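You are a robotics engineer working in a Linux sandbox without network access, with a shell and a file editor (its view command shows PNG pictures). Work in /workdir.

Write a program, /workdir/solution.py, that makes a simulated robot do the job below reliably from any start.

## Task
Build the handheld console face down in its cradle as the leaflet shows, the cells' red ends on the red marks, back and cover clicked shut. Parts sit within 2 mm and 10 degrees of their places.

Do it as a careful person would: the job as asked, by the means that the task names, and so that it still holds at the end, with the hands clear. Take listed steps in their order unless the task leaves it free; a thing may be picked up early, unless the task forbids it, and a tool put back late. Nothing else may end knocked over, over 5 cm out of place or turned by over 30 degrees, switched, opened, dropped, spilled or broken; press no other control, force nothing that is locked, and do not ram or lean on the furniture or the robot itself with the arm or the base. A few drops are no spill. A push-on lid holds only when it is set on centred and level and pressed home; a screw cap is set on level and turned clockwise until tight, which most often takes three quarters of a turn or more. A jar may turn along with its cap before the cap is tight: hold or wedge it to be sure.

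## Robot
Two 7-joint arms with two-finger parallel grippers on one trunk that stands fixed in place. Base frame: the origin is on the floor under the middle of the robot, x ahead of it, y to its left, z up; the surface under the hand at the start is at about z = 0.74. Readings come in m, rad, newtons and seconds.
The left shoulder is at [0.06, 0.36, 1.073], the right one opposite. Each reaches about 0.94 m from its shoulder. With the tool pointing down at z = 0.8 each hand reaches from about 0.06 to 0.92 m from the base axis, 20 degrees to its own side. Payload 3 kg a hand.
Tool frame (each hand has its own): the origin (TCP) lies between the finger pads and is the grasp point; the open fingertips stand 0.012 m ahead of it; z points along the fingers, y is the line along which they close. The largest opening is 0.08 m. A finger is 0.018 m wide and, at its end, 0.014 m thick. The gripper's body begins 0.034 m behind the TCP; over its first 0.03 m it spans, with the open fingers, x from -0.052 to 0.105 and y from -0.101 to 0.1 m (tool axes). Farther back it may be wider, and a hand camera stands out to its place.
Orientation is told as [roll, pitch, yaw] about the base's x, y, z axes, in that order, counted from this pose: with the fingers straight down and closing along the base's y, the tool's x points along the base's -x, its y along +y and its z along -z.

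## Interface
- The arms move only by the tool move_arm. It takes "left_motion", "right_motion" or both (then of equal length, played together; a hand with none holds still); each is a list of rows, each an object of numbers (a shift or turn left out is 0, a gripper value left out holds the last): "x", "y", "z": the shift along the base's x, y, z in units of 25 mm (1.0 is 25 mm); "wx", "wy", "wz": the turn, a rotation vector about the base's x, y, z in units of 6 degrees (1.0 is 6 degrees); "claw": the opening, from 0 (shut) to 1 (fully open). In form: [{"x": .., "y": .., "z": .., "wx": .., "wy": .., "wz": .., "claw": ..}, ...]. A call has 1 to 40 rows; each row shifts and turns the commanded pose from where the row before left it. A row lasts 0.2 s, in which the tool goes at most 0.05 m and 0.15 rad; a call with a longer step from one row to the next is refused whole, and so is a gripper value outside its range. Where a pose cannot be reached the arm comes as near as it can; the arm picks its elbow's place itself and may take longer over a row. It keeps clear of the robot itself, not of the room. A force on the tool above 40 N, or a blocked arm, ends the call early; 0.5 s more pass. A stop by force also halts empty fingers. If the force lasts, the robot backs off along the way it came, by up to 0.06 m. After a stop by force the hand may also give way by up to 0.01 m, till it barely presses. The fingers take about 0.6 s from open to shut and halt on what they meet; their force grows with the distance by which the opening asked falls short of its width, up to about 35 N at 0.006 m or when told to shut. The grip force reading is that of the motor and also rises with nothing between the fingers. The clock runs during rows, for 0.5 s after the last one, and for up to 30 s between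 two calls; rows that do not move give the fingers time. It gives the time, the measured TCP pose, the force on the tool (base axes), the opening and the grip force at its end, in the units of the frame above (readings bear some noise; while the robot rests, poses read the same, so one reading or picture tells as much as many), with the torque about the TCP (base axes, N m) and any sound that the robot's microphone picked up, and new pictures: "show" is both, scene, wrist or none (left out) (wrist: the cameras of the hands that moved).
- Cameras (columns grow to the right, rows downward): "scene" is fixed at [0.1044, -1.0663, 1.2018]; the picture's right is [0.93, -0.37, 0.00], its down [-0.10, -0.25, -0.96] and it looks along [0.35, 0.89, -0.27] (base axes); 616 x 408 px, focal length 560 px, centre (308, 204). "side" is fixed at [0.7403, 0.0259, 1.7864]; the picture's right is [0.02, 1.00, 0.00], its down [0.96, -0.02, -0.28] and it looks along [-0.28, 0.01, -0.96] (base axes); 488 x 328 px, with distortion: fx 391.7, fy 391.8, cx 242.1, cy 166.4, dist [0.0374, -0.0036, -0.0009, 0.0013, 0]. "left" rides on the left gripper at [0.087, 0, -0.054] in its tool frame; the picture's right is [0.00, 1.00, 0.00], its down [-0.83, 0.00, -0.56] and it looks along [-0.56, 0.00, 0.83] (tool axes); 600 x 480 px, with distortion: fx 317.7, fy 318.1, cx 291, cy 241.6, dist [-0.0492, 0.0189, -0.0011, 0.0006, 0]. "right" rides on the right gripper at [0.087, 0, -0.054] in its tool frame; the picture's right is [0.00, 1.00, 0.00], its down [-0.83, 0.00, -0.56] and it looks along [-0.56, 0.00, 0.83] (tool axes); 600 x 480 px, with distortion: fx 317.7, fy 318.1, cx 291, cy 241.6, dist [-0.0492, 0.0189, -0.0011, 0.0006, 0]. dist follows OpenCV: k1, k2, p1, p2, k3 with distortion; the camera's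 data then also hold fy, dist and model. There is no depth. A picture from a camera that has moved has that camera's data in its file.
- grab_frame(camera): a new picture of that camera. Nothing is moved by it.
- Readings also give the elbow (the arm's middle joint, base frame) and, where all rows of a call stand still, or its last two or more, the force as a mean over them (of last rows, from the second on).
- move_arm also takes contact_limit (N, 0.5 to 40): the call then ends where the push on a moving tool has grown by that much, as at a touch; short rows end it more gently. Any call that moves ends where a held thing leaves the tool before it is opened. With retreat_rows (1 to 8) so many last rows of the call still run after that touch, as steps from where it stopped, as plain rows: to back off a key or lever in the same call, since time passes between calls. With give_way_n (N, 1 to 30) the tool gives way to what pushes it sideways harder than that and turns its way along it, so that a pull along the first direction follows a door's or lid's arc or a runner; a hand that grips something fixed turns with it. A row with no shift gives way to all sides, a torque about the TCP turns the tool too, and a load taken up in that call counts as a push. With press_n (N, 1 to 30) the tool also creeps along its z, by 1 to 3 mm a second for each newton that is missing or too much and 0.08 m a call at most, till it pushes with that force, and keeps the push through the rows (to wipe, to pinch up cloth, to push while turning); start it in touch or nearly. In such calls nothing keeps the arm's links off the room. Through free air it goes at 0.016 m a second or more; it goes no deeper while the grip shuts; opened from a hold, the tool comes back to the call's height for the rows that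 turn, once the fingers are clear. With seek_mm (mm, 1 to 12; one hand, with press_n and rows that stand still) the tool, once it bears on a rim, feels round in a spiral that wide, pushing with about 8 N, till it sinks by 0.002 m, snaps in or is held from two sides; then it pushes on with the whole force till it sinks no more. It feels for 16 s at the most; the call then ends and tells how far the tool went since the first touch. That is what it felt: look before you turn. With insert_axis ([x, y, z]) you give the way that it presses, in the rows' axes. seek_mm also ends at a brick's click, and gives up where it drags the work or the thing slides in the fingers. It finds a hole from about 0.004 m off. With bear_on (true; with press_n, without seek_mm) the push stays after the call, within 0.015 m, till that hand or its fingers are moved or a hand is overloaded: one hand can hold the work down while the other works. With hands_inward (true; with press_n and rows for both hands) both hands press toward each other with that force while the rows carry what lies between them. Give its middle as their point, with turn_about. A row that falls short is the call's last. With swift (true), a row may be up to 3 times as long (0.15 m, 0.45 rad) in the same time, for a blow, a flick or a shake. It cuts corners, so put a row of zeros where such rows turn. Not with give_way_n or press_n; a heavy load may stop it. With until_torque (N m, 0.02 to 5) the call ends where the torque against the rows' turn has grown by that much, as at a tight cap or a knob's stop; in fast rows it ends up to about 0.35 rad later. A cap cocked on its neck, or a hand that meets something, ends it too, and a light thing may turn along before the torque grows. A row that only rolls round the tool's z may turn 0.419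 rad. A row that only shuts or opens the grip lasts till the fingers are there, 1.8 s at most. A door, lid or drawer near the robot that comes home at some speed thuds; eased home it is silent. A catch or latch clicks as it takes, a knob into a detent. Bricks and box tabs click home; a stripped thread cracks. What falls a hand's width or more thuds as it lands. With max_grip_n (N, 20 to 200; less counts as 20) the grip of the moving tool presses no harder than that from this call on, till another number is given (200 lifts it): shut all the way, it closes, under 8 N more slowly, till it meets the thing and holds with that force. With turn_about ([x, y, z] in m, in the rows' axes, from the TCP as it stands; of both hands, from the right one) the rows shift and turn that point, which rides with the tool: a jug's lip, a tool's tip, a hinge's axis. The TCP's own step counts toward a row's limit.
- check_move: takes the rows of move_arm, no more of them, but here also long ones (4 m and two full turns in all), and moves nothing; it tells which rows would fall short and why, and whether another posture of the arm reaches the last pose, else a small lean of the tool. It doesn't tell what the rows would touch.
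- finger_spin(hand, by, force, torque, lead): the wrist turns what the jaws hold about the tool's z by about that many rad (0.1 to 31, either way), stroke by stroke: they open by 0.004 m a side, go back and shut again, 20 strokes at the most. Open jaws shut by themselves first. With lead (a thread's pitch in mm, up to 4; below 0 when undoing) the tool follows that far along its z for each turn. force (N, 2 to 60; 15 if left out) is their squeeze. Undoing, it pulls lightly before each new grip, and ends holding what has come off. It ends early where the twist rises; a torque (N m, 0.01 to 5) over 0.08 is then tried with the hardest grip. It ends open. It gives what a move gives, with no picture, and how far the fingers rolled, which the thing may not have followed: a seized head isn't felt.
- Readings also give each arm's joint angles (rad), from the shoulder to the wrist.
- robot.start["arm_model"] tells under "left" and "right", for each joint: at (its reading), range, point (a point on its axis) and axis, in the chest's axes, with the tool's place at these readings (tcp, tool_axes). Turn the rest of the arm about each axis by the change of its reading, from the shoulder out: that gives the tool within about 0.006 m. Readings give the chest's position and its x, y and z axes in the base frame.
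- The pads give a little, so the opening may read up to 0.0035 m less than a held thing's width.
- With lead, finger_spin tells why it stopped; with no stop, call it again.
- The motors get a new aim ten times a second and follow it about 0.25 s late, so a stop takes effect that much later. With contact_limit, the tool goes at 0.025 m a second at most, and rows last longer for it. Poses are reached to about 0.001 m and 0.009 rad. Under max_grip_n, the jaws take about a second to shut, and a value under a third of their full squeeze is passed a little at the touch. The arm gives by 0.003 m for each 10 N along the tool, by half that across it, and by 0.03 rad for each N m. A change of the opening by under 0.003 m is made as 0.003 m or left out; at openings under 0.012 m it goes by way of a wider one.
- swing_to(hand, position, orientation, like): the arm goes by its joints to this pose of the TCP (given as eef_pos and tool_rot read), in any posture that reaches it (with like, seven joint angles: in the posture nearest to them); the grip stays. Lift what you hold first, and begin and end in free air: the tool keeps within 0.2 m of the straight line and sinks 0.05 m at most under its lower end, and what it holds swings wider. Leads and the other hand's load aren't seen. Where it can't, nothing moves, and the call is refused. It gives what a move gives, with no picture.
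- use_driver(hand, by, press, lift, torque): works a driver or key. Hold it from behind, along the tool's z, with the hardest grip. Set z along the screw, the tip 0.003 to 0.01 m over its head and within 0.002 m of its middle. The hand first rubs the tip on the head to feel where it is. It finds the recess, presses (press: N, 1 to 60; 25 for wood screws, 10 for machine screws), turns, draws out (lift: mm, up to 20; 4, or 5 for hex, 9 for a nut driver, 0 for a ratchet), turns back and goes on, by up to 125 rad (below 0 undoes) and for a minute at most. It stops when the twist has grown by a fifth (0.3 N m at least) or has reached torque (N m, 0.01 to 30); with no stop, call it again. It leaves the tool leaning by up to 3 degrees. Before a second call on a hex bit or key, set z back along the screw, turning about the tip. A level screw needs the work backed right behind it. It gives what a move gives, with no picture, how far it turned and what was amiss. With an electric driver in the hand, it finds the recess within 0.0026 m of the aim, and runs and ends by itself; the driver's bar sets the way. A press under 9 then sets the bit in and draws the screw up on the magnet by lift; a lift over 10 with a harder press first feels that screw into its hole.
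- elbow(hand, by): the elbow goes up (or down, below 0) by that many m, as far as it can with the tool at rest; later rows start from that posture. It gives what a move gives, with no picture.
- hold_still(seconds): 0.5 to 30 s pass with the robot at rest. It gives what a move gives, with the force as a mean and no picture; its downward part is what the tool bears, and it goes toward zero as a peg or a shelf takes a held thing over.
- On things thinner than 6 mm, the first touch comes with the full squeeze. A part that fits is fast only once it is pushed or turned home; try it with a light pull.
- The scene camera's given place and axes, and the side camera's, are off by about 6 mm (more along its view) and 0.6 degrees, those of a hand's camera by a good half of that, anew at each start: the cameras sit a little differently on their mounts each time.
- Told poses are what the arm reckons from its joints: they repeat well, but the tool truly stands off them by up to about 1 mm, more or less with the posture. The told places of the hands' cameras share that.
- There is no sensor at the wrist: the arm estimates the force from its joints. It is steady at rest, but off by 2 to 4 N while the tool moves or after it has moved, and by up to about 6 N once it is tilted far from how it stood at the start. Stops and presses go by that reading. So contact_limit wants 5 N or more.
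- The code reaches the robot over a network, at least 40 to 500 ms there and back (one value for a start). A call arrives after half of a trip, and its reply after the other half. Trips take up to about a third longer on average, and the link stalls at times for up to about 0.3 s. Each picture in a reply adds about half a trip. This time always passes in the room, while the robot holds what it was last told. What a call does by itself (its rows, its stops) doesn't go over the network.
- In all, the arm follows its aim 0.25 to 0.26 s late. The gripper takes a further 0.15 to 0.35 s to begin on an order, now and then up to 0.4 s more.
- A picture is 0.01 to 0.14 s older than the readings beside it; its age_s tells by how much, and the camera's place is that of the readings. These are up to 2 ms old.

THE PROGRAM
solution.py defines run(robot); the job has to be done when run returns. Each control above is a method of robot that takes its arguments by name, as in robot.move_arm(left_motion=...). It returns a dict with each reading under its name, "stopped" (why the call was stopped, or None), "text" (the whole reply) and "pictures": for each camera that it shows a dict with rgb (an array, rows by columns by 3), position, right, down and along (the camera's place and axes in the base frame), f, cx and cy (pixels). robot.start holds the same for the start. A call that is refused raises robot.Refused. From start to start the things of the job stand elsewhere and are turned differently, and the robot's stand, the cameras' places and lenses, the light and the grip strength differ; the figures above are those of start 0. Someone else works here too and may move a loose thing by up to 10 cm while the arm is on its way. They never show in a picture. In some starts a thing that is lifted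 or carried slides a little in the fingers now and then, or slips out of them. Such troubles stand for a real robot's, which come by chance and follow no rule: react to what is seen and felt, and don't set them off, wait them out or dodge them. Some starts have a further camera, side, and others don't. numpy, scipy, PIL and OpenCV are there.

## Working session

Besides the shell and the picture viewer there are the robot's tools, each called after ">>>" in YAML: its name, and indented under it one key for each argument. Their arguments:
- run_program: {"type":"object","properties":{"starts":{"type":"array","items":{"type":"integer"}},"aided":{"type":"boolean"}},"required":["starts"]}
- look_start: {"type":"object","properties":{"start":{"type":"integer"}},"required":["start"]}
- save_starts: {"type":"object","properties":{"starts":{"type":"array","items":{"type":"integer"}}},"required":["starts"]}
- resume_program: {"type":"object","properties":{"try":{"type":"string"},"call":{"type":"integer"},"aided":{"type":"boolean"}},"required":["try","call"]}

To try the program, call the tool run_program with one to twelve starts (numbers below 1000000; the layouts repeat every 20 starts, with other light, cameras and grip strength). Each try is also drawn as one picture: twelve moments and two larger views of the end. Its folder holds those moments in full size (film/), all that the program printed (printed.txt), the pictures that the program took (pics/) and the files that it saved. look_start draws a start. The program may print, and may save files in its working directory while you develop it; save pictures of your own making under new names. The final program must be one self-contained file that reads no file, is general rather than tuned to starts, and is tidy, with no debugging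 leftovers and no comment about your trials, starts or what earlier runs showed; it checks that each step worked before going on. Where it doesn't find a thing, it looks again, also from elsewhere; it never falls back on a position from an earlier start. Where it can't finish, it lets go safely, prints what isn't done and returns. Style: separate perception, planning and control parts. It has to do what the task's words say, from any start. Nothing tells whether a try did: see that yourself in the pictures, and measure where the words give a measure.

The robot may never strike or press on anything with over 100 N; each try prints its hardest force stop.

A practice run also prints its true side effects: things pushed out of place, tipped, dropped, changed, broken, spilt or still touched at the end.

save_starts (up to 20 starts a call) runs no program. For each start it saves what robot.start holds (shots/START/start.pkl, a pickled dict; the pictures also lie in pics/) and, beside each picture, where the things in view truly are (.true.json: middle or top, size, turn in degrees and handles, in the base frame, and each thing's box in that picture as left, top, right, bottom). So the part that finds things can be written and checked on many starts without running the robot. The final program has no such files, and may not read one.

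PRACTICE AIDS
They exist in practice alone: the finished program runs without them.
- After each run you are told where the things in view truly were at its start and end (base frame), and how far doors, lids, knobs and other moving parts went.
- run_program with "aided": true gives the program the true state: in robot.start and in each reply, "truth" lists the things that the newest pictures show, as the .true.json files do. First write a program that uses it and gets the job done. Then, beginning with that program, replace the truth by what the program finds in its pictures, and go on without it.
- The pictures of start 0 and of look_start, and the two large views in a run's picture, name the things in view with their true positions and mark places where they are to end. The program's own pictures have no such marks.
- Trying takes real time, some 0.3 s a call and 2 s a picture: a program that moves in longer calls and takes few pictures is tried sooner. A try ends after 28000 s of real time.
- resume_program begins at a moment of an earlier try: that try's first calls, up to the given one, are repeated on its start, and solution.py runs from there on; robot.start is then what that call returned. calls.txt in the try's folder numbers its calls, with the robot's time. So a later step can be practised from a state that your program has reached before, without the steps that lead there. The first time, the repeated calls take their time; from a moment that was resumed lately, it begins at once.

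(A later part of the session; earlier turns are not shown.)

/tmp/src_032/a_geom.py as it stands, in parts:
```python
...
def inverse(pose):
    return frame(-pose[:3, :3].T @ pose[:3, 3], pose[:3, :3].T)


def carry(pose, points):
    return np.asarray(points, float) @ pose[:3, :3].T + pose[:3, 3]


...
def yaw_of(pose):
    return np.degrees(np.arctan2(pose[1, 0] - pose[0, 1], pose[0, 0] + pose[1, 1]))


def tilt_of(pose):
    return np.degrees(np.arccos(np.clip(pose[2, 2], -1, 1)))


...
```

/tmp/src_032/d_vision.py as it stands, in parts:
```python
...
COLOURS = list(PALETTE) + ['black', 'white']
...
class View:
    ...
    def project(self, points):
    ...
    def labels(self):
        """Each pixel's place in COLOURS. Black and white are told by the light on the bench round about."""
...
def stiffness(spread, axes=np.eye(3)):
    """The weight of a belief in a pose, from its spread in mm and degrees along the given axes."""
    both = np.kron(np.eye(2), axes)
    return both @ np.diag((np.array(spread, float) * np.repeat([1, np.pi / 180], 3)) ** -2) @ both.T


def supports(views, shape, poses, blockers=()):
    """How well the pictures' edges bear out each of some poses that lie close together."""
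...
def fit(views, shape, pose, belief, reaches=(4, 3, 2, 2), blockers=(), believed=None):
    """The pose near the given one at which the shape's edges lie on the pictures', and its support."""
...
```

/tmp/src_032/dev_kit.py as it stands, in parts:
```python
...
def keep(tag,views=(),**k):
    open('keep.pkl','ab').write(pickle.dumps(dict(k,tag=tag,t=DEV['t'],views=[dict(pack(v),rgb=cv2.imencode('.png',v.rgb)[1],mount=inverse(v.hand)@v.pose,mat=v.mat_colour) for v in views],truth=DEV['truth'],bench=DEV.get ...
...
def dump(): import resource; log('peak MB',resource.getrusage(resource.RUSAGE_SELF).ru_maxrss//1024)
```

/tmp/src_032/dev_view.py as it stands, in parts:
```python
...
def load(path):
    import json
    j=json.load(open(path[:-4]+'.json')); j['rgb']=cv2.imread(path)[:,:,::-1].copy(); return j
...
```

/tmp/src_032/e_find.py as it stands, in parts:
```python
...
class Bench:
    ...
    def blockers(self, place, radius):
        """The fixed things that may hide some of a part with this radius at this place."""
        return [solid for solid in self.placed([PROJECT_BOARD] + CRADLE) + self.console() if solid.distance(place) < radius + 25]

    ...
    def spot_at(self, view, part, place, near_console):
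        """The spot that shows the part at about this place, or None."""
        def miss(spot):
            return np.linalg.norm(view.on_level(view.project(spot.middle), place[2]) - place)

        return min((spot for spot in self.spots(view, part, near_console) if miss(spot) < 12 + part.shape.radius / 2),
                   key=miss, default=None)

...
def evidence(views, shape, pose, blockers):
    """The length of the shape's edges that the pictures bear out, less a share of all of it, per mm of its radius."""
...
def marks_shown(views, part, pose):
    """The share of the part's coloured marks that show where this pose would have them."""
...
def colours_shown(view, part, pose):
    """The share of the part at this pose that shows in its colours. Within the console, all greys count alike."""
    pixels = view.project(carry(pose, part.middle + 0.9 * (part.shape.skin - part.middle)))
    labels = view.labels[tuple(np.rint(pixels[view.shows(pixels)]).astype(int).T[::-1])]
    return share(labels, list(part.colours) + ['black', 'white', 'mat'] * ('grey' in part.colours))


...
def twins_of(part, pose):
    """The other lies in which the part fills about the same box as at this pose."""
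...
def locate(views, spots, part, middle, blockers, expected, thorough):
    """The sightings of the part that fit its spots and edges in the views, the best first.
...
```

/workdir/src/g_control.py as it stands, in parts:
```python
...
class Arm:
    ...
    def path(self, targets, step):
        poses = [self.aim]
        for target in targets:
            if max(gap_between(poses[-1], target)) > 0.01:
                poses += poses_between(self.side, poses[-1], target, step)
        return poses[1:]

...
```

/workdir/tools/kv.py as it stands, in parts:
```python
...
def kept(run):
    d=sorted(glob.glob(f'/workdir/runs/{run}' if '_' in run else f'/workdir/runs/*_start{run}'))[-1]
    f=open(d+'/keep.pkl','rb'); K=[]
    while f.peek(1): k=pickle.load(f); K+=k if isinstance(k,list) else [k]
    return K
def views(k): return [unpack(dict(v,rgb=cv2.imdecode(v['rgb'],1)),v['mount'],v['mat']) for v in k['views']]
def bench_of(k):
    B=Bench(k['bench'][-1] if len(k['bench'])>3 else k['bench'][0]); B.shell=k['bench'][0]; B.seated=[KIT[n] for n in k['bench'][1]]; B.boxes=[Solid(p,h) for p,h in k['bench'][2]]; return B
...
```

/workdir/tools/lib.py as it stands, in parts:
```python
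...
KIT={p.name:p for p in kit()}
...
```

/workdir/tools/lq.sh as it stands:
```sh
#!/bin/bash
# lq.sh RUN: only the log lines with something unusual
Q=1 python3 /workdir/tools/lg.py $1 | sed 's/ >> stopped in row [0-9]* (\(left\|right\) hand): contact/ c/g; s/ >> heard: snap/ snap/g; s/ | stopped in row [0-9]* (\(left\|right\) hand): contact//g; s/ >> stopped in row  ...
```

```bash
cd /workdir; cat src/d_vision.py; cat tools/kv.py; cat tools/w14.py; cat src/dev_kit.py
```

```text
from c_hand import *

# ======================================================================
# Perception: fitting a shape's edges to pictures.
# ======================================================================

FAINT = 0.06


def sample(image, pixels, method=cv2.INTER_LINEAR):
    """The image's values at an array of pixel places, rows by columns by 2."""
    return cv2.remap(image, np.float32(pixels), None, method)


# The rays on which materials lie in log(R/G), log(B/G), with the board's mat as the origin.
PALETTE = dict(mat=[(-0.05, 0), (0.01, 0)], table=[(-0.25, -0.1), (-0.5, -0.14), (-2.5, -0.19)],
               grey=[(0.13, -0.06), (0.2, -0.13)], teal=[(-0.65, -0.07), (-2.5, -0.05)],
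               blue=[(-0.02, 0.3), (-0.2, 0.5), (-1, 0.8)], purple=[(0.36, 0.25), (0.9, 1.1)],
               red=[(0.6, -0.1), (2.5, -0.35)], yellow=[(0.37, -0.68), (0.55, -2.5)], tan=[(0.33, -0.3), (0.44, -0.52)],
               orange=[(0.56, -0.45), (0.8, -1.4)], green=[(-0.08, -0.27), (-1.3, -0.9)])
COLOURS = list(PALETTE) + ['black', 'white']


@lru_cache(maxsize=None)
def palette_chart():
    """The nearest material for each chroma, in steps of 0.01 from -2.5."""
    chart = np.zeros((len(PALETTE), 501, 501), np.uint8)
    for layer, ray in zip(chart, PALETTE.values()):
        cv2.polylines(layer, [np.int32(np.rint(np.array(ray) * 100 + 250))], False, 1)
    return np.argmin([cv2.distanceTransform(1 - layer, cv2.DIST_L2, 5) for layer in chart], 0).astype(np.uint8)


def share(labels, colours):
    return np.isin(labels, [COLOURS.index(name) for name in colours]).mean()


class View:
    """A picture from a hand's camera, with the hand as it stood."""

    def __init__(self, picture, hand, opening, mount, mat_colour):
        self.rgb, self.mat_colour = np.asarray(picture['rgb']), mat_colour
        self.smooth = cv2.GaussianBlur(self.rgb.astype(np.float32), (0, 0), 0.7)
        self.hand, self.opening, self.pose = hand, opening, hand @ mount
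        self.focal = np.array([picture['f'], picture.get('fy', picture['f'])])
        self.centre = np.array([picture['cx'], picture['cy']])
        self.distortion = np.array(picture.get('dist', np.zeros(5)), float)

    @property
    def eye(self):
        return self.pose[:3, 3]

    @property
    def fingers(self):
        return [s.moved(self.hand) for s in fingertips(self.opening) + shanks(self.opening)]

    def project(self, points):
        p = (points - self.eye) @ self.pose[:3, :3]
        flat = np.clip(p[..., :2] / np.maximum(p[..., 2:], 1.0), -2, 2)
        x, y = flat[..., 0], flat[..., 1]
        k1, k2, p1, p2, k3 = self.distortion
        r = x * x + y * y
        bent = [x * k + 2 * p1 * x * y + p2 * (r + 2 * x * x), y * k + 2 * p2 * x * y + p1 * (r + 2 * y * y)]
        return np.stack(bent, -1) * self.focal + self.centre

    def rays(self, pixels):
        flat = (np.atleast_2d(pixels) - self.centre) / self.focal
        flat = cv2.undistortPoints(flat[:, None], np.eye(3), self.distortion)[:, 0]
        return unit(np.c_[flat, np.ones(len(flat))] @ self.pose[:3, :3].T)

    def on_level(self, pixels, z):
        rays = self.rays(pixels)
        return self.eye + rays * ((z - self.eye[2]) / np.minimum(rays[:, 2:], -0.05))

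    def shows(self, pixels, margin=3):
        return ((pixels > margin) & (pixels < np.array(self.rgb.shape[1::-1]) - 1 - margin)).all(-1)

    def edges_of(self, shape, pose, blockers=()):
        """The shape's edge points and tangents (its own axes) that nothing hides from this camera."""
        points, tangents = shape.seen_edges(carry(inverse(pose), self.eye))
        placed = carry(pose, points)
        seen = self.shows(self.project(placed))
        for solid, margin in [(s, 0.3) for s in self.fingers] + [(s, -0.05) for s in blockers]:
            seen &= ~solid.hides(placed, self.eye, margin)
        return points[seen], tangents[seen]

    @cached_property
    def ray_grid(self):
        """The rays of every third pixel."""
        rows, columns = np.mgrid[1:self.rgb.shape[0]:3, 1:self.rgb.shape[1]:3]
        return self.rays(np.c_[columns.ravel(), rows.ravel()]).reshape(*rows.shape, 3)

    def covered(self, solids, margin, floor):
        """The pixels on which these solids, grown by the margin, lie in front of a floor at this height."""
        ends = self.eye + self.ray_grid * ((floor - self.eye[2]) / np.minimum(self.ray_grid[..., 2:], -0.05))
        mask = np.zeros(ends.shape[:2], bool)
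        for solid in solids:
            mask |= solid.hides(ends, self.eye, margin)
        return cv2.resize(np.float32(mask), self.rgb.shape[1::-1]) > 0.5

    @cached_property
    def labels(self):
        """Each pixel's place in COLOURS. Black and white are told by the light on the bench round about."""
        image = (cv2.GaussianBlur(self.smooth, (0, 0), 0.7) + 2) / self.mat_colour
        a, b = (np.clip(np.rint(np.log(image[..., k] / image[..., 1]) * 100 + 250), 0, 500).astype(int) for k in (0, 2))
        labels = palette_chart()[b, a]
        mat, table, grey = (labels == COLOURS.index(name) for name in ('mat', 'table', 'grey'))
        light, bench = image[..., 1] / np.where(table, 0.7, 1).astype(np.float32), np.float32(mat | table)
        shade = light / (cv2.blur(light * bench, (75, 75)) + 0.01) * (cv2.blur(bench, (75, 75)) + 0.01)
        labels[(mat | table) & (shade < 0.5) | grey & (shade < 0.72)] = COLOURS.index('black')
        labels[grey & (shade > 1.02)] = COLOURS.index('white')
        return labels

    def coloured(self, colours):
        return np.isin(self.labels, [COLOURS.index(name) for name in colours])

    @cached_property
    def ridges(self):
        """The picture's edges as ridges of one height and width, each with its direction as a doubled angle."""
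        image = cv2.GaussianBlur(self.smooth, (0, 0), 0.5)
        scale = 1 / (image.mean(2, keepdims=True) + 25)
        gy, gx = (np.gradient(image, axis=k) * scale for k in (0, 1))
        doubled = np.stack([(gx * gx - gy * gy).sum(2), (2 * gx * gy).sum(2)], -1)
        power, angle = np.linalg.norm(doubled, axis=2), np.arctan2(doubled[..., 1], doubled[..., 0]) / 2
        across, places = np.stack([np.cos(angle), np.sin(angle)], -1), np.indices(power.shape)[::-1].transpose(1, 2, 0)
        crest = (power >= sample(power, places + across)) & (power > sample(power, places - across))
        return 2.2 * cv2.GaussianBlur(doubled * (crest / (power + FAINT ** 2))[..., None].astype(np.float32), (0, 0), 0.9)

    def support(self, points, tangents):
        """How well an edge in the picture bears out each edge point (poses by points), from about 0 to 1."""
        pixels = self.project(points)
        x, y = np.moveaxis(unit(self.project(points + 0.1 * tangents) - pixels + 1e-12), -1, 0)
        return (sample(self.ridges, pixels) * np.stack([y * y - x * x, -2 * x * y], -1)).sum(-1)

    def find_edges(self, points, tangents, reach):
        """Looks across each edge point for the picture's edge, up to reach pixels away.

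        Gives its offset in pixels, its weight, and the pixels by which the point crosses the edge per mm.
        """
        pixels = self.project(points)
        along = unit(self.project(points + 0.1 * tangents) - pixels + 1e-12)
        across = np.c_[-along[:, 1], along[:, 0]]
        steps = np.arange(-reach - 1, reach + 1.01, 0.5)
        line = pixels[:, None] + steps[:, None] * across[:, None]
        profile = np.mean([sample(self.smooth, line + k * along[:, None], cv2.INTER_CUBIC) for k in (-1, 0, 1)], 0)
        slope = np.linalg.norm(profile[:, 2:] - profile[:, :-2], axis=2) / (profile.mean((1, 2))[:, None] + 25)
        before, here, after, steps = slope[:, :-2], slope[:, 1:-1], slope[:, 2:], steps[2:-2]
        score = ((here >= before) & (here > after)) * np.sqrt(abs(here)) * np.exp(-0.5 * (steps / (0.6 * reach)) ** 2)
        best = np.arange(len(points)), score.argmax(1)
        before, here, after = before[best], here[best], after[best]
        offset = steps[best[1]] + 0.25 * np.clip((before - after) / np.minimum(before - 2 * here + after, -1e-6), -1, 1)
        found = (score[best] > 0) & self.shows(pixels, reach + 2)
        weight = found * here ** 2 / (here ** 2 + FAINT ** 2) / (1 + (offset / (0.3 * reach)) ** 2) ** 2
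        gradient = np.stack([((self.project(points + 0.05 * e) - pixels) * across).sum(1) / 0.05 for e in np.eye(3)], 1)
        return offset, weight, gradient


def stiffness(spread, axes=np.eye(3)):
    """The weight of a belief in a pose, from its spread in mm and degrees along the given axes."""
    both = np.kron(np.eye(2), axes)
    return both @ np.diag((np.array(spread, float) * np.repeat([1, np.pi / 180], 3)) ** -2) @ both.T


def supports(views, shape, poses, blockers=()):
    """How well the pictures' edges bear out each of some poses that lie close together."""
    poses, totals, count = np.array(poses), np.zeros(len(poses)), 1
    for view in views:
        points, tangents = view.edges_of(shape, poses[len(poses) // 2], blockers)
        count += len(points)
        for batch in np.array_split(np.arange(len(poses)), 1 + len(poses) * len(points) // 20000) if len(points) else ():
            axes = poses[batch, :3, :3].transpose(0, 2, 1)
            totals[batch] += view.support(points @ axes + poses[batch, None, :3, 3], tangents @ axes).sum(1)
    return totals / count


def scan(views, shape, pose, directions, reach, step, blockers=()):
    """The best of the poses that are shifted from this one along the directions, and its support."""
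    run = np.arange(-int(reach / step), int(reach / step) + 1) * step
    poses = [shifted(pose, np.dot(amounts, directions)) for amounts in product(run, repeat=len(directions))]
    scores = supports(views, shape, poses, blockers)
    return poses[scores.argmax()], scores.max()


def fit(views, shape, pose, belief, reaches=(4, 3, 2, 2), blockers=(), believed=None):
    """The pose near the given one at which the shape's edges lie on the pictures', and its support."""
    believed = pose if believed is None else believed
    for turn_number, reach in enumerate(reaches):
        if turn_number % 2 == 0:
            edges = [(view, *view.edges_of(shape, pose, blockers)) for view in views]
        normal, pull = belief.copy(), belief @ twist_between(pose, believed)
        for view, points, tangents in edges:
            if len(points):
                points = carry(pose, points)
                offset, weight, gradient = view.find_edges(points, tangents @ pose[:3, :3].T, reach)
                rows = np.c_[gradient, np.cross(points - pose[:3, 3], gradient)]
                normal += rows.T @ (rows * weight[:, None])
                pull += rows.T @ (weight * offset)
        pose = nudged(pose, np.linalg.solve(normal, pull))
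    return pose, supports(views, shape, [pose], blockers)[0]


def calibrate(views, shape, pose, mount, reaches, height_spread=30.0):
    """Fits the level shape's pose and the camera's mount together; each view may be off a little by itself."""
    slop = np.array([twist_between(view.hand @ mount, view.pose) for view in views])
    for reach in reaches:
        normal = np.zeros((12 + slop.size,) * 2)
        pull = np.zeros(len(normal))
        normal[:6, :6] = stiffness((30, 30, height_spread, 0.002, 0.002, 30))
        normal[6:12, 6:12] = stiffness((5, 5, 5, 1, 1, 1))
        normal[12:, 12:] = np.kron(np.eye(len(views)), stiffness((0.15, 0.15, 0.15, 0.02, 0.02, 0.02)))
        pull[12:] = -normal[12:, 12:] @ slop.ravel()
        for i, view in enumerate(views):
            view.pose = nudged(view.hand @ mount, slop[i])
            points, tangents = view.edges_of(shape, pose)
            points = carry(pose, points)
            offset, weight, gradient = view.find_edges(points, tangents @ pose[:3, :3].T, reach)
            by_camera = -np.c_[gradient, np.cross(points - view.eye, gradient)]
            rows = np.zeros((len(points), len(normal)))
            rows[:, :6] = np.c_[gradient, np.cross(points - pose[:3, 3], gradient)]
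            rows[:, 6:12] = by_camera @ np.kron(np.eye(2), view.hand[:3, :3])
            rows[:, 12 + 6 * i:18 + 6 * i] = by_camera
            normal += 0.3 * rows.T @ (rows * weight[:, None])
            pull += 0.3 * rows.T @ (weight * offset)
        change = np.linalg.solve(normal, pull)
        pose, mount, slop = nudged(pose, change[:6]), nudged(mount, change[6:12]), slop + change[12:].reshape(-1, 6)
    for view in views:
        view.pose = view.hand @ mount
    return pose, mount
# kv.py RUN tags part [max] [half] [plain]: draws the kept views
from lib import *
def kept(run):
    d=sorted(glob.glob(f'/workdir/runs/{run}' if '_' in run else f'/workdir/runs/*_start{run}'))[-1]
    f=open(d+'/keep.pkl','rb'); K=[]
    while f.peek(1): k=pickle.load(f); K+=k if isinstance(k,list) else [k]
    return K
def views(k): return [unpack(dict(v,rgb=cv2.imdecode(v['rgb'],1)),v['mount'],v['mat']) for v in k['views']]
def bench_of(k):
    B=Bench(k['bench'][-1] if len(k['bench'])>3 else k['bench'][0]); B.shell=k['bench'][0]; B.seated=[KIT[n] for n in k['bench'][1]]; B.boxes=[Solid(p,h) for p,h in k['bench'][2]]; return B
if __name__=='__main__':
    K=kept(sys.argv[1]); tags=sys.argv[2].split(','); parts=sys.argv[3].split(','); rng=[float(x) for x in sys.argv[4].split(':')] if len(sys.argv)>4 else [0,1e9]
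    half=float(sys.argv[5]) if len(sys.argv)>5 else 0; plain=len(sys.argv)>6; ims=[]
    for k in K:
        if k['tag'] in tags and any(p in k.get('part','') for p in parts) and rng[0]<=k['t']<=rng[1]:
            for v in views(k):
                if 'pose' in k and half>=0:
                    part=KIT[k['part']]; im=draw(v,[] if plain else [(part.shape,k['pose'])],carry(k['pose'],part.middle),half or part.shape.radius*1.15+8,330)
                else: im=draw(v,[],size=440)
                ims.append(label(im,'%s %s %.0f'%(k['tag'],k.get('part',''),k['t'])))
    ims=ims[:16]; grid(ims,min(len(ims),4 if half>=0 else 3),'kv'); print(len(ims))
# w14.py: what locate makes of the 'lost' records
from kv import *
import time,os
for d in sorted(glob.glob('/workdir/runs/0[23]*_start*')):
    if not os.path.exists(d+'/keep.pkl') or d.split('/')[-1]<'024': continue
    if 'lost from' not in open(d+'/log.txt').read(): continue
    for k in kept(d.split('/')[-1]):
        if k['tag']=='lost' and 'place' in k:
            B=bench_of(k); part=KIT[k['part']]; V=views(k); place=k['place']
            spots=[B.spot_at(v,part,place,k['near']) for v in V]
            s=''
            if any(spots):
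                t=time.time(); g=locate(V,spots,part,place,B.blockers(place,part.shape.radius),None,k['near'])[0]; DEV['truth']=k['truth']
                s='sup %.2f worth %.2f score %.2f tilt %.0f %s %.0fs'%(g.support,g.worth,g.support+0.1*g.worth,tilt_of(g.pose),off_truth(part,g.pose),time.time()-t)
            print(d.split('/')[-1],k['part'],round(k['t']),k['near'],[int(bool(x)) for x in spots],s,flush=True)
from i_job import *
import pickle
np.set_printoptions(precision=2,suppress=True,linewidth=170)
def tw(a,b): return (twist_between(a,b)*[1,1,1,57.3,57.3,57.3]).round(2)
def said(r): return [l for l in r['text'].split('\n') if not any(l.startswith(p) for p in('left','right','chest','t:'))]
def rep(arm,tag,origin=np.zeros(3)):
    print(tag,'t',arm.reply['t'],(arm.pose[:3,3]-origin).round(2),'F',arm.force.round(1),'w %.2f'%arm.opening,arm.reply[arm.side+'_gripper_force'],arm.reply['stopped'] or '',said(arm.reply) or '')
def truth(robot,name): return [t for t in robot.start['truth'] if t['name']==name]
def draw(view,items,P=None,half=None,size=400,gamma=0.65,blockers=()):
    if P is None: k=size/600; M=np.array([[k,0,0],[0,k,0.]]); sh=(size,int(size*.8))
    else:
        P=np.array(P,float); uv=view.project(P); d=(P-view.eye)@view.pose[:3,2]; k=size/(2*half*view.focal[0]/d); M=np.array([[k,0,size/2-k*uv[0]],[0,k,size/2-k*uv[1]]]); sh=(size,size)
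    im=cv2.warpAffine(view.rgb[:,:,::-1].copy(),M,sh,flags=cv2.INTER_CUBIC); im=np.clip(255*(im/230.)**gamma,0,255).astype(np.uint8)
    for shape,pose in items:
        p,t=view.edges_of(shape,pose,blockers); q=view.project(carry(pose,p))@M[:,:2].T+M[:,2]
        for u in q: cv2.circle(im,tuple(int(round(a*8)) for a in u),5,(255,0,255),-1,cv2.LINE_AA,3)
    return im
def label(im,text):
    cv2.putText(im,str(text),(3,14),0,0.45,(255,255,255),3); cv2.putText(im,str(text),(3,14),0,0.45,(0,0,200),1); return im
def grid(ims,cols,name):
    h=max(i.shape[0] for i in ims); w=max(i.shape[1] for i in ims)
    M=np.zeros(((len(ims)+cols-1)//cols*h,cols*w,3),np.uint8)
    for k,i in enumerate(ims): M[k//cols*h:k//cols*h+i.shape[0],k%cols*w:k%cols*w+i.shape[1]]=i
    cv2.imwrite(name if '.' in name else '/workdir/view/'+name+'.png',M)
def pack(v): return dict(rgb=v.rgb,hand=v.hand,opening=v.opening,f=v.focal[0],fy=v.focal[1],cx=v.centre[0],cy=v.centre[1],dist=v.distortion)
def unpack(d,mount=LENS,mat=None): return View(d,d['hand'],d['opening'],mount,mat)

TINT=dict(mat=(200,170,140),table=(90,130,0),grey=(128,128,128),teal=(255,255,0),blue=(255,0,0),purple=(200,0,160),red=(0,0,255),yellow=(0,220,240),tan=(110,160,200),orange=(0,120,255),green=(0,255,0),black=(0,0,0),white=(255,255,255))
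def tinted(v):
    import copy; w=copy.copy(v); w.rgb=np.array([TINT[c][::-1] for c in COLOURS],np.uint8)[v.labels]; return w


DEV=dict(log=[],keep=[],calls=0,truth=[],t=0,start=None)
def log(*a):
    s='%6.1f '%DEV['t']+' '.join(str(x.round(2) if isinstance(x,np.ndarray) else x) for x in a); DEV['log'].append(s)
    open('log.txt','a').write(s+'\n')
def heard(arm,reply):
    DEV['t']=reply['t']; DEV['arm']=arm
    if 'truth' in reply: DEV['truth']=reply['truth']
    extra=[l for l in said(reply) if l.strip() and not l.startswith(('truth','pictures','stops so far'))] if 'text' in reply and reply is not arm.robot.start else []
    open('joints.txt','a').write('%.1f %s %s %s\n'%(reply['t'],arm.side,' '.join(map(str,arm.joints)),' '.join('%.0f'%x for x in (*arm.pose[:3,3],swing(arm.side,arm.pose),tilt_of(arm.pose@DOWN)))))
    if extra: log('     >>',' | '.join(extra)[:260])
def keep(tag,views=(),**k):
    open('keep.pkl','ab').write(pickle.dumps(dict(k,tag=tag,t=DEV['t'],views=[dict(pack(v),rgb=cv2.imencode('.png',v.rgb)[1],mount=inverse(v.hand)@v.pose,mat=v.mat_colour) for v in views],truth=DEV['truth'],bench=DEV.get('bench') and (DEV['bench'].shell,[p.name for p in DEV['bench'].seated],[(b.pose,b.half) for b in DEV['bench'].boxes],DEV['bench'].cradle))))
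TRUE_NAME=dict(blue='round key',red='round key',cross='cross key',left='shoulder key',right='shoulder key',start='start key strip',loudspeaker='loudspeaker',screen='screen module',teal='rubber pad',purple='rubber pad',circuit='circuit board',back='back shell',near='penlight cell',far='penlight cell',cover='cell cover')
def off_truth(part,pose):
    c=carry(pose,part.middle); T=[t for t in DEV['truth'] if t['name']==TRUE_NAME[part.name.split()[0]]]
    if not T: return ''
    t=min(T,key=lambda t:np.linalg.norm(1000*np.array(t['centre'])-c))
    return 'TRUE %s tilt %s'%((1000*np.array(t['centre'])-c).round(1),t.get('tilt'))
def dump(): import resource; log('peak MB',resource.getrusage(resource.RUSAGE_SELF).ru_maxrss//1024)
```

```bash
cd /workdir/tools; cat lib.py; cat > w15.py <<'E'
from kv import *
K=kept('043_start96')
for k in K:
    if k['tag']=='seen' and k['part']=='screen' and k['t']>800:
        B=bench_of(k); part=KIT['screen']; V=views(k); place=k['place']
        spots=[B.spot_at(v,part,place,k['near']) for v in V]
        bl=B.blockers(place,part.shape.radius)
        G=locate(V,spots,part,place,bl,k['expected'],k['near'])
        print([t for t in k['truth'] if 'screen' in t['name']])
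        for g in G[:14]: print('%.2f %.2f ev %.2f tilt %.0f yaw %.0f'%(g.worth,g.support,evidence(V,part.shape,g.pose,bl),tilt_of(g.pose),yaw_of(g.pose)),carry(g.pose,part.middle))
        for t in twins_of(part,G[0].pose):
            p,s=fit(V,part.shape,t,stiffness((2,2,2,6,6,6)),(5,4,3,2,2,2),bl)
            print('twin tilt %.0f yaw %.0f ev %.2f -> %.2f sup %.2f'%(tilt_of(t),yaw_of(t),evidence(V,part.shape,t,bl),evidence(V,part.shape,p,bl),s),[COLOURS[v.labels[tuple(np.rint(v.project(carry(p,(13.6,0,5.5)))).astype(int)[::-1])]] for v in V])
E
OMP_NUM_THREADS=1 python3 w15.py; ls /workdir/runs | tail -30; du -sh /workdir/runs
```

```text
import sys,glob,pickle,time
sys.path.insert(0,'/workdir/src')
from dev_kit import *
ST=[6,18,21,22,23,27,28,29,31,32,33,34,35,37]
KINDS=('round key','cross key','shoulder key','start key strip','loudspeaker','screen module','rubber pad','circuit board','back shell','penlight cell','cell cover')
def load(s):
    D=pickle.load(open(sorted(glob.glob(f'/workdir/runs/*_start{s}/data.pkl'))[-1],'rb'))
    D['close']=[c for c in D['close'] if c['thing']['name'] in KINDS]
    return D
KIND={'blue key':'round key','red key':'round key','cross key':'cross key','left shoulder key':'shoulder key','start key strip':'start key strip','loudspeaker':'loudspeaker','screen':'screen module','teal pad':'rubber pad','purple pad':'rubber pad','circuit board':'circuit board','back shell':'back shell','near cell':'penlight cell','cover':'cell cover'}
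KIT={p.name:p for p in kit()}
def cal(): return pickle.load(open('/workdir/data/cal.pkl','rb'))
def spots_of(v,part,S,_=None): return Bench(S).spots(v,part)
def screens(S): return None
[{'name': 'screen module', 'centre': [0.752, 0.005, 0.776], 'size': [0.062, 0.044, 0.006], 'yaw': -89.0, 'tilt': 14, 'foot_top_z': [0.768, 0.784]}]
3.22 0.55 ev 2.63 tilt 14 yaw -179 [752.38   4.75 776.26]
3.22 0.55 ev 2.63 tilt 14 yaw -179 [752.38   4.74 776.27]
2.60 0.48 ev 2.08 tilt 11 yaw 2 [752.07   4.26 777.41]
2.57 0.65 ev 2.98 tilt 166 yaw 179 [752.28   4.75 776.65]
2.57 0.65 ev 2.98 tilt 166 yaw -1 [752.28   4.75 776.65]
2.56 0.65 ev 2.98 tilt 166 yaw 179 [752.29   4.75 776.66]
2.47 0.46 ev 1.92 tilt 7 yaw 1 [751.92   4.8  777.87]
1.84 0.40 ev 1.33 tilt 9 yaw 5 [752.4    4.19 776.98]
1.75 0.33 ev 0.73 tilt 0 yaw 1 [751.65   5.09 777.4 ]
1.74 0.33 ev 0.75 tilt 0 yaw 1 [752.15   4.48 776.38]
1.73 0.39 ev 1.19 tilt 4 yaw 2 [752.16   4.67 777.3 ]
1.73 0.33 ev 0.74 tilt 0 yaw 1 [751.95   4.5  776.84]
1.63 0.37 ev 1.13 tilt 7 yaw 2 [751.2    4.52 778.28]
1.51 0.31 ev 0.52 tilt 0 yaw 2 [751.     4.67 778.46]
twin tilt 166 yaw -1 ev 2.85 -> 2.98 sup 0.65 ['white', 'black', 'black', 'black']
twin tilt 166 yaw 179 ev 2.85 -> 2.98 sup 0.65 ['tan', 'orange', 'orange', 'orange']
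twin tilt 14 yaw 1 ev 3.59 -> 3.58 sup 0.66 ['tan', 'orange', 'orange', 'orange']
032_start78
032_start79
032_start80
032_start81
032_start82
032_start83
033_start75
033_start76
033_start78
034_start75
035_start75
036_start75
037_start75
038_start75
039_start75
040_start75
041_start75
042_start75
043_start76
043_start78
043_start84
043_start85
043_start86
043_start87
043_start88
043_start89
043_start90
043_start91
043_start96
043_start98
21G	/workdir/runs
```

```bash
cd /workdir/tools; cat > w16.py <<'E'
# margins between the seated pose and its twins in the 'check' records
from kv import *
import os
KIT['screen'].marks=[('orange',(13.6,0,5.5))]
out=[]
runs=[d for d in sorted(glob.glob('/workdir/runs/0[234]*_start*')) if os.path.exists(d+'/keep.pkl') and d.split('/')[-1]>='027']
for d in runs[int(sys.argv[1])::2]:
    for k in kept(d.split('/')[-1]):
        if k['tag']!='check': continue
        part=KIT[k['part']]; B=bench_of(k); B.shell=k['shell']; seat=B.shell@part.seat; pose=k['pose']
        if np.linalg.norm(carry(pose,part.middle)-carry(seat,part.middle))>8: continue
        V=views(k); bl=B.blockers(seat[:3,3],part.shape.radius)
        sup=supports(V,part.shape,[pose],bl)[0]
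        if sup<0.3 or colours_shown(V[0],part,pose)<0.55: continue
        e0=evidence(V,part.shape,pose,bl); m0=marks_shown(V,part,pose); T=[]
        for t in twins_of(part,pose):
            p,s=fit(V,part.shape,t,stiffness((1.5,1.5,3,8,8,3)),(4,4,3,2,2,2),bl)
            rel=inverse(pose)@t
            T.append((tuple(np.rint(rel[:3,:3].diagonal()).astype(int)),evidence(V,part.shape,p,bl),marks_shown(V,part,p)))
        out.append((d.split('/')[-1],k['part'],k['t'],sup,e0,m0,T))
pickle.dump(out,open('/tmp/w16_%s.pkl'%sys.argv[1],'wb'))
E
export OMP_NUM_THREADS=1; time (timeout 560 python3 w16.py 0 & timeout 560 python3 w16.py 1; wait); ls /tmp/w16*
```

```text
/tmp/w16_0.pkl
/tmp/w16_1.pkl
real	1m48.191s
user	3m22.094s
sys	0m2.980s
```

```bash
cd /workdir/tools; cat > w17.py <<'E'
import pickle,numpy as np,collections
O=sum((pickle.load(open('/tmp/w16_%d.pkl'%i,'rb')) for i in (0,1)),[])
D=collections.defaultdict(list)
for run,part,t,sup,e0,m0,T in O:
    for j,(d,e,m) in enumerate(T): D[part,j,d].append((e0-e,m0,m,run,t,e0))
for key,L in sorted(D.items()):
    a=np.array([l[0] for l in L]); L.sort()
    print(key[0],key[2] and tuple(map(int,key[2])),len(L),'margin',np.percentile(a,[0,2,10,50,100]).round(2),'m0',np.percentile([l[1] for l in L],[0,5,50]).round(2),'m',np.percentile([l[2] for l in L],[50,95,100]).round(2),[(l[3][1:],round(l[4])) for l in L[:2]])
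E
python3 w17.py
```

```text
back shell (1, -1, -1) 54 margin [2.56 2.6  2.73 3.66 4.35] m0 [0. 0. 0.] m [0. 0. 0.] [('31_start65', 1220), ('31_start65', 1263)]
back shell (-1, 1, -1) 54 margin [2.56 2.59 2.73 3.66 4.34] m0 [0. 0. 0.] m [0. 0. 0.] [('31_start65', 1220), ('31_start65', 1263)]
back shell (-1, -1, 1) 54 margin [0.24 0.41 0.75 0.97 1.12] m0 [0. 0. 0.] m [0. 0. 0.] [('43_start96', 1219), ('43_start89', 894)]
blue key (1, -1, -1) 35 margin [2.59 2.9  3.14 3.74 4.66] m0 [0. 0. 0.] m [0. 0. 0.] [('33_start78', 183), ('33_start75', 198)]
circuit board (1, -1, -1) 28 margin [1.47 1.57 1.96 2.59 3.35] m0 [0. 0. 0.] m [0. 0. 0.] [('43_start90', 1054), ('31_start70', 1074)]
circuit board (-1, 1, -1) 28 margin [1.47 1.57 1.96 2.59 3.35] m0 [0. 0. 0.] m [0. 0. 0.] [('43_start90', 1054), ('31_start70', 1074)]
circuit board (-1, -1, 1) 28 margin [0.73 0.78 0.87 1.08 1.28] m0 [0. 0. 0.] m [0. 0. 0.] [('31_start60', 1082), ('43_start90', 1054)]
cover (1, -1, -1) 57 margin [0.06 0.08 0.27 0.83 1.62] m0 [0. 0. 0.] m [0. 0. 0.] [('31_start60', 1500), ('33_start75', 1455)]
cross key (1, -1, -1) 35 margin [2.65 2.7  3.1  3.79 4.45] m0 [0. 0. 0.] m [0. 0. 0.] [('31_start60', 393), ('43_start87', 359)]
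far cell (1, -1, -1) 54 margin [0.12 0.2  0.33 0.59 0.86] m0 [0.67 0.88 1.  ] m [0. 0. 0.] [('43_start87', 1791), ('31_start61', 2027)]
left shoulder key (1, -1, -1) 32 margin [0.59 0.6  0.63 0.69 0.93] m0 [0. 0. 0.] m [0. 0. 0.] [('33_start76', 402), ('43_start96', 520)]
left shoulder key (-1, 1, -1) 32 margin [1.08 1.15 1.28 1.44 1.69] m0 [0. 0. 0.] m [0. 0. 0.] [('43_start91', 444), ('31_start64', 373)]
left shoulder key (-1, -1, 1) 32 margin [0.55 0.55 0.58 0.72 0.99] m0 [0. 0. 0.] m [0. 0. 0.] [('31_start62', 461), ('27_start58', 2217)]
left shoulder key (0, 1, 0) 32 margin [-0.07  0.09  0.3   0.56  0.98] m0 [0. 0. 0.] m [0. 0. 0.] [('27_start58', 2217), ('31_start69', 348)]
left shoulder key (0, 1, 0) 32 margin [-0.16 -0.07  0.2   0.65  1.13] m0 [0. 0. 0.] m [0. 0. 0.] [('31_start71', 433), ('33_start75', 555)]
left shoulder key (0, -1, 0) 32 margin [-0.46 -0.27 -0.12  0.4   0.76] m0 [0. 0. 0.] m [0. 0. 0.] [('27_start50', 572), ('31_start61', 517)]
left shoulder key (0, -1, 0) 32 margin [-0.24 -0.18 -0.13  0.33  1.06] m0 [0. 0. 0.] m [0. 0. 0.] [('43_start96', 520), ('31_start62', 461)]
loudspeaker (1, -1, -1) 27 margin [1.32 1.34 1.68 2.54 3.52] m0 [0. 0. 0.] m [0. 0. 0.] [('43_start88', 1211), ('31_start70', 790)]
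near cell (1, -1, -1) 54 margin [0.09 0.14 0.28 0.45 0.65] m0 [1. 1. 1.] m [0. 0. 0.] [('31_start70', 1240), ('31_start61', 1920)]
purple pad (1, -1, -1) 31 margin [0.38 0.6  0.87 1.67 2.52] m0 [0. 0. 0.] m [0. 0. 0.] [('31_start70', 980), ('31_start70', 1005)]
purple pad (0, 0, 1) 31 margin [0.09 0.31 0.8  1.46 1.9 ] m0 [0. 0. 0.] m [0. 0. 0.] [('33_start76', 844), ('31_start70', 1005)]
purple pad (0, 0, -1) 31 margin [0.97 1.02 1.84 2.7  3.62] m0 [0. 0. 0.] m [0. 0. 0.] [('33_start76', 844), ('31_start70', 1005)]
red key (1, -1, -1) 33 margin [1.86 2.54 3.07 3.48 4.22] m0 [0. 0. 0.] m [0. 0. 0.] [('43_start87', 302), ('31_start61', 324)]
right shoulder key (1, -1, -1) 30 margin [0.6  0.61 0.63 0.67 0.88] m0 [0. 0. 0.] m [0. 0. 0.] [('33_start78', 550), ('31_start64', 439)]
right shoulder key (-1, 1, -1) 30 margin [1.02 1.04 1.14 1.37 1.68] m0 [0. 0. 0.] m [0. 0. 0.] [('43_start87', 758), ('31_start68', 772)]
right shoulder key (-1, -1, 1) 30 margin [0.31 0.32 0.42 0.67 0.94] m0 [0. 0. 0.] m [0. 0. 0.] [('31_start68', 772), ('43_start87', 758)]
right shoulder key (0, 1, 0) 30 margin [-0.03  0.01  0.17  0.56  0.96] m0 [0. 0. 0.] m [0. 0. 0.] [('43_start98', 633), ('43_start90', 611)]
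right shoulder key (0, 1, 0) 30 margin [-0.58 -0.54 -0.23  0.37  0.9 ] m0 [0. 0. 0.] m [0. 0. 0.] [('33_start76', 464), ('43_start76', 547)]
right shoulder key (0, -1, 0) 30 margin [-0.33 -0.33 -0.04  0.48  0.83] m0 [0. 0. 0.] m [0. 0. 0.] [('31_start63', 562), ('43_start98', 633)]
right shoulder key (0, -1, 0) 30 margin [-0.45 -0.42 -0.21  0.23  0.85] m0 [0. 0. 0.] m [0. 0. 0.] [('33_start76', 464), ('43_start76', 547)]
screen (1, -1, -1) 27 margin [-0.34 -0.03  0.38  0.62  0.73] m0 [0. 1. 1.] m [1. 1. 1.] [('43_start96', 882), ('31_start60', 873)]
screen (-1, 1, -1) 27 margin [-0.34 -0.03  0.38  0.62  0.73] m0 [0. 1. 1.] m [0.   0.   0.67] [('43_start96', 882), ('31_start60', 873)]
screen (-1, -1, 1) 27 margin [-0.9  -0.12  0.72  0.97  1.07] m0 [0. 1. 1.] m [0.   0.   0.67] [('43_start96', 882), ('31_start60', 873)]
start key strip (1, -1, -1) 32 margin [0.96 2.22 3.   3.56 4.44] m0 [0. 0. 0.] m [0. 0. 0.] [('31_start60', 706), ('43_start87', 1152)]
start key strip (0, 1, 0) 32 margin [1.16 1.68 2.36 2.96 3.36] m0 [0. 0. 0.] m [0. 0. 0.] [('31_start60', 706), ('31_start63', 648)]
start key strip (0, 1, 0) 32 margin [1.83 1.97 2.28 2.65 3.23] m0 [0. 0. 0.] m [0. 0. 0.] [('43_start87', 1152), ('27_start50', 1918)]
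teal pad (1, -1, -1) 30 margin [-0.4   0.09  0.68  1.06  2.07] m0 [0. 0. 0.] m [0. 0. 0.] [('31_start71', 855), ('31_start70', 919)]
teal pad (0, 0, 1) 30 margin [1.4  1.59 2.12 2.62 2.97] m0 [0. 0. 0.] m [0. 0. 0.] [('31_start71', 855), ('31_start70', 919)]
teal pad (0, 0, -1) 30 margin [0.7  0.77 1.55 2.08 2.62] m0 [0. 0. 0.] m [0. 0. 0.] [('31_start71', 855), ('31_start70', 919)]
```

```bash
cd /workdir; cat tools/mk.sh; cat exp/fs.py; ls exp; cat tools/build.py; cat tools/ed.py; sh tools/lq.sh 043_start96 170 | head -60
```

```text
#!/bin/bash
# mk.sh [run_dir k [upto [exp]]]: dev build, whole or resumed at part k
cd /workdir
if [ -n "$1" ]; then
 d=$(ls -d runs/$1* | tail -1); echo "RESUME='/workdir/$d/state$2.pkl'; UPTO=${3:-15}" > exp/cfg.py
 python3 - <<P
import pickle
t=pickle.load(open('$d/state$2.pkl','rb'))['t']
print('$d',[l.strip() for l in open('$d/calls.txt') if abs(float(l.split()[1])-t)<0.15])
P
else echo "RESUME=None; UPTO=15" > exp/cfg.py; fi
python3 tools/build.py exp/cfg.py exp/j1.py $4
# dev only: the first Fitter begins as after a move, with the part's place told in the shell's axes
real_init=Fitter.__init__
def init(self,scout,part):
    real_init(self,scout,part)
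    if not DEV.get('fs'):
        DEV['fs']=1; self.moves=1; self.place=carry(self.bench.shell,FS)
Fitter.__init__=init
cfg.py
common.py
d1.py
drop.py
e1.py
e2.py
e3.py
e4.py
fs.py
fs1.py
j1.py
x1.py
x11.py
x12.py
import sys,glob,re,os
# build.py [experiment.py]: joins src/[a-z]_*.py (and an experiment) into solution.py; without one, #dev lines are dropped
os.chdir('/workdir')
files=sorted(glob.glob('src/[a-z]_*.py'))
dev=len(sys.argv)>1
if dev: files+=['src/dev_kit.py']+sys.argv[1:]
out=[]
for f in files:
    t=re.sub(r'^from ([a-z]_\w+|dev_kit) import \*\n','',open(f).read(),flags=re.M)
    if not dev: t=re.sub(r'^.*#dev\n','',t,flags=re.M)
    out.append(t.strip('\n'))
open('solution.py','w').write('\n\n\n'.join(out)+'\n')
compile(open('solution.py').read(),'solution.py','exec')
print('built',sum(o.count('\n')+3 for o in out),'lines')
def sub(f,a,b):
    f='/workdir/'+(f if '/' in f else 'src/'+f+'.py'); t=open(f).read(); assert t.count(a)==1,(f,a,t.count(a)); open(f,'w').write(t.replace(a,b))
== 043_start96
260.4 CROSS KEY: SEATR 0>0 d9.0 CHECK(-0.2,1.0,7.2|5,2,1|0.41) c [drawing [ 0.01 -0.57 -0.  ] [-0.7 -0.3  4.2]] [drawn [-0.5 -0.4  4. ]] CHECK(-0.2,1.1,7.0|5,1,0|0.40) c 
580.5 START KEY: SEATR 0>0 d9.5 LEFT_TOOL [SETBACK the hand was stopped] ok
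726.0 SCREEN: SEATR 0>0 d3.1 LEFT_TOOL [SETBACK the part did not get where it should] CHECK(-0.5,0.7,-0.2|1,-0,0|0.21) seen(16,-36,13 t14 s0.55 w3.2) SEATL 14>0 d3.1 ok
1308.8 FAR CELL: SEATL 0>0 d5.6 CHECK(-0.2,-0.1,7.1|-0,4,-0|0.44) [SHORT left [748.54  41.38 816.1 ] [ 2.22  0.2   5.56  0.   -0.23 -0.13] 70 [0.539, 0.998, -0.157, 1.196
```

```bash
cd /workdir; cat src/g_control.py src/c_hand.py
```

```text
from f_plan import *

# ======================================================================
# Control: the arms.
# ======================================================================


class Setback(Exception):
    """A step did not go as planned; it may be tried again."""


class DeadEnd(Exception):
    """The job cannot go on."""


def rows_through(start, poses):
    twists = (twist_between(a, b) for a, b in zip([start] + poses, poses))
    return [dict(zip(('x', 'y', 'z', 'wx', 'wy', 'wz'), np.r_[t[:3] / 25, np.degrees(t[3:]) / 6].tolist())) for t in twists]


class Arm:
    """One arm with its gripper and camera. `aim` is where its last order should bring the hand."""

    def __init__(self, robot, side):
        self.robot, self.side = robot, side
        self.offset, self.mount, self.mat_colour, self.clicks = np.zeros(3), LENS, None, 0
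        self.read(robot.start)
        self.aim, self.easy_posture = self.pose, self.joints
        self.random = np.random.default_rng(0)

    def order(self, control, **arguments):
        try:
            self.read(control(**arguments))
        except self.robot.Refused as refusal:
            self.aim = self.pose
            raise Setback(str(refusal)) from refusal

    def read(self, reply):
        self.reply = reply
        axes = Rotation.from_euler('xyz', reply[self.side + '_tool_rot']).as_matrix()
        self.pose = frame(1000 * np.array(reply[self.side + '_eef_pos']) + self.offset, axes) @ DOWN
        self.opening = 1000 * reply[self.side + '_gripper_width']
        self.force, self.joints = np.array(reply[self.side + '_force']), list(reply[self.side + '_joint angles'])
        self.clicks += any(word in str(reply.get('heard')) for word in ('snap', 'click'))
        heard(self, reply)  #dev

    def correct(self, by):
        """Adds a shift to all readings of the hand's place."""
        self.offset, self.pose, self.aim = self.offset + by, shifted(self.pose, by), shifted(self.aim, by)

    def view(self):
        """A picture from where the hand stands."""
        if self.side not in self.reply['pictures']:
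            self.play([{}], look=True)
        picture = self.reply['pictures'][self.side]
        axes = Rotation.from_matrix(np.array([picture['right'], picture['down'], picture['along']]).T).as_matrix()
        return View(picture, frame(self.pose[:3, 3], axes @ LENS[:3, :3].T), self.opening, self.mount, self.mat_colour)

    def play(self, rows, look=False, **options):
        """Runs the rows, and tells whether they ran to their end."""
        for first in range(0, len(rows), 40):
            show = 'wrist' if look and first + 40 >= len(rows) else 'none'
            self.order(self.robot.move_arm, **{self.side + '_motion': rows[first:first + 40]}, show=show, **options)
            if self.reply['stopped']:
                self.aim = self.pose
                return False
        return True

    def path(self, targets, step):
        poses = [self.aim]
        for target in targets:
            if max(gap_between(poses[-1], target)) > 0.01:
                poses += poses_between(self.side, poses[-1], target, step)
        return poses[1:]

    def can_follow(self, targets):
        """Whether the arm could go through the targets without falling short."""
        step = 60
        while len(self.path(targets, step)) > 40:
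            step *= 1.3
        rows = rows_through(self.aim, self.path(targets, step))
        return 'fall short' not in self.robot.check_move(**{self.side + '_motion': rows})['text']

    def move(self, *targets, step=40.0, opening=None, rest=1, look=False, gain=0.5, **options):
        """Goes through the targets in straight lines, at step mm a row; tells whether it arrived."""
        rows = rows_through(self.aim, self.path(targets, step)) + [{} for _ in range(rest)] or [{}]
        if opening is not None:
            rows[0]['claw'] = min(1.0, opening / FULL_OPENING)
        self.aim = targets[-1]
        if not self.play(rows, look, **options):
            return False
        distance, angle = gap_between(self.aim, self.pose)
        arrived = distance < 4 and angle < 2
        self.aim = nudged(self.aim, (gain if arrived else 1.0) * twist_between(self.aim, self.pose))
        if not arrived: log('   SHORT', self.side, self.pose[:3, 3], tw(targets[-1], self.pose), round(swing(self.side, targets[-1])), self.reply[self.side + '_joint angles'])  #dev
        return arrived

    def has_lost(self, width):
        """Whether a thing of this width is gone from between the fingers."""
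        return 'left the tool' in (self.reply['stopped'] or '') or self.opening < width - 4.5

    def is_wound_up(self):
        """Whether the upper arm has rolled so far that it nears its stop."""
        return abs(self.joints[2]) > 1.6

    def unwind(self, pose):
        """Swings to a pose in free air, in the posture that the arm began in."""
        log('   UNWIND', self.joints)  #dev
        self.order(self.robot.swing_to, hand=self.side, position=((pose[:3, 3] - self.offset) / 1000).tolist(),
                   orientation=Rotation.from_matrix((pose @ DOWN)[:3, :3]).as_euler('xyz').tolist(), like=self.easy_posture)
        self.aim = self.pose
        log('   to', self.joints, tw(pose, self.pose))  #dev

    def rise(self, by, step=8.0, **options):
        return self.move(shifted(self.aim, by * EZ), step=step, **options)

    def bear_down(self, by):
        """Orders the hand deeper into what it rests on, which the arm's give turns into a push; gives that push."""
        self.aim = shifted(self.aim, -by * EZ)
        self.play([{'z': -by / 3 / 25}] * 3 + [{}] * 2)
        return self.force[2]

    def settle(self, target, point, slop):
        """Lands on the target again and again, till a point of the hand is within the slop (across, up) of its place."""
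        for count in range(14):
            miss = carry(self.pose, point) - carry(target, point)
            if max(np.hypot(*miss[:2]) / slop[0], abs(miss[2]) / slop[1]) < 1 + max(0, count - 6) / 8:
                break
            dither = np.r_[0, 0, 0, np.radians(self.random.uniform(-0.25, 0.25, 2)), 0]
            if not self.move(shifted(target, 2 * EZ), nudged(target, dither), gain=max(0.3, 1 / (count + 2))):
                raise Setback('the hand was stopped')
        log('   settle', count, miss, tw(target, self.pose)[3:])  #dev

    def grip(self, opening, look=False, **options):
        return self.play([{'claw': min(1.0, opening / FULL_OPENING)}, {}, {}], look, **options)

    def let_go(self, opening):
        """Opens the fingers and rises; fingers that have come to rest round something else are freed of that first."""
        self.grip(opening)
        if self.opening > opening + 1.5:
            self.grip(self.opening + 5)
        self.rise(20)


class Crew:
    """Both arms at the bench. One works while the other is parked."""

    def __init__(self, robot, table_height):
        self.arms = {side: Arm(robot, side) for side in SHOULDER}
        self.arm = self.arms['left']
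        self.bench = Bench(level(640, 0, table_height - TABLE))

    def use(self, side):
        if side != self.arm.side:
            self.park()
            self.arm = self.arms[side]
        return self.arm

    def sides(self):
        """The working arm's side, then the other's."""
        return sorted(self.arms, key=lambda side: side != self.arm.side)

    def persist(self, step, tries, goal):
        """Repeats a step till it tells that it is done. After a setback the hand rises clear."""
        reason = 'it did not come right'
        for _ in range(tries):
            try:
                if step():
                    return
            except Setback as setback:
                log('  SETBACK', setback)  #dev
                reason = setback
                self.arm.rise(20)
        raise DeadEnd(f'could not {goal}: {reason}')

    def park(self):
        pose = hand_pose((*PARKING[self.arm.side], self.bench.cradle[2, 3] + 240))
        self.travel(pose)
        if self.arm.is_wound_up():
            self.arm.unwind(pose)

    def stand_clear(self):
        try:
            self.park()
        except Setback as setback:
            print(f'The {self.arm.side} hand is not parked: {setback}.')

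    def site(self, solids=()):
        return Site(self.bench.fixed() + self.bench.boxes + list(solids))

    def route(self, start, end, opening=FULL_OPENING, load=NO_LOAD, solids=()):
        """The way between two poses; a long one stays above anything that may have been put on the board."""
        far = np.linalg.norm((start - end)[:2, 3]) > 80 or gap_between(start, end)[1] > 15
        site = self.site(list(solids) + self.bench.placed([box(1500, 1500, (TABLE, 16))]) * bool(far))
        return site.route(self.arm.side, start, end, opening, load)

    def travel(self, pose, solids=(), look=False):
        self.arm.move(*self.route(self.arm.aim, pose, solids=solids), opening=FULL_OPENING, look=look)
        if self.arm.reply['stopped']:
            raise Setback('the hand met something on its way')

    def go(self, pose, solids=(), look=False):
        """Takes the empty hand to a pose, or as near as it comes; the solids are further things in its way."""
        if self.arm.is_wound_up():
            self.park()
        self.travel(pose, solids, look)

    def view_from(self, pose, solids=()):
        self.go(pose, solids, look=True)
        return self.arm.view()

    def viewpoints(self, target, distance, count, spread=0.0):
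        """Poses that show the target, for the working arm if it has good ones, or else for the other."""
        site = self.site()
        options = {side: viewpoints(side, site, arm.aim, target, distance, count, spread) for side, arm in self.arms.items()}

        def worth(side):
            poses = options[side]
            return len(poses) and len(poses) - 3 * (poses[0] @ LENS)[2, 2] + 0.3 * (side == self.arm.side)

        return options[self.use(max(options, key=worth)).side]
from b_models import *

# ======================================================================
# The hand, in the tool's axes.
# ======================================================================

DOWN = np.diag([-1.0, 1.0, -1.0, 1.0])
TIP = 12.2
FINGER_HALF, FINGER_THICK, FULL_OPENING = 8.75, 14.5, 80.0
LENS = frame((87, 0, -54)) @ turn(EY, -34.2) @ turn(EZ, 90)
PALM = [box(32, 101, (-100, -34)), box((-52, -32), 13, (-80, -40)), box((32, 99), 25, (-85, -47)),
        box((32, 108), 25, (-85, -62)), disc(0, 0, 65, (-160, -100)), disc(0, 0, 110, (-260, -175))]


def hand_pose(position, yaw=0.0, pitch=0.0):
    """Fingers down; at no yaw the camera is on the robot's side, and pitch raises it."""
    return frame(position) @ turn(EZ, yaw) @ turn(EY, pitch) @ DOWN


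def fingertips(inner, outer=None):
    """The room that the fingertips take while they go from one opening to another."""
    outer = inner if outer is None else outer
    return [box(FINGER_HALF, (s * inner / 2, s * (outer / 2 + FINGER_THICK)), (-5.6, TIP)) for s in SIDES]


def shanks(opening):
    return [box(10.5, (s * (opening / 2 + 8), s * (opening / 2 + 27)), (-34, -5.6)) for s in SIDES]
```

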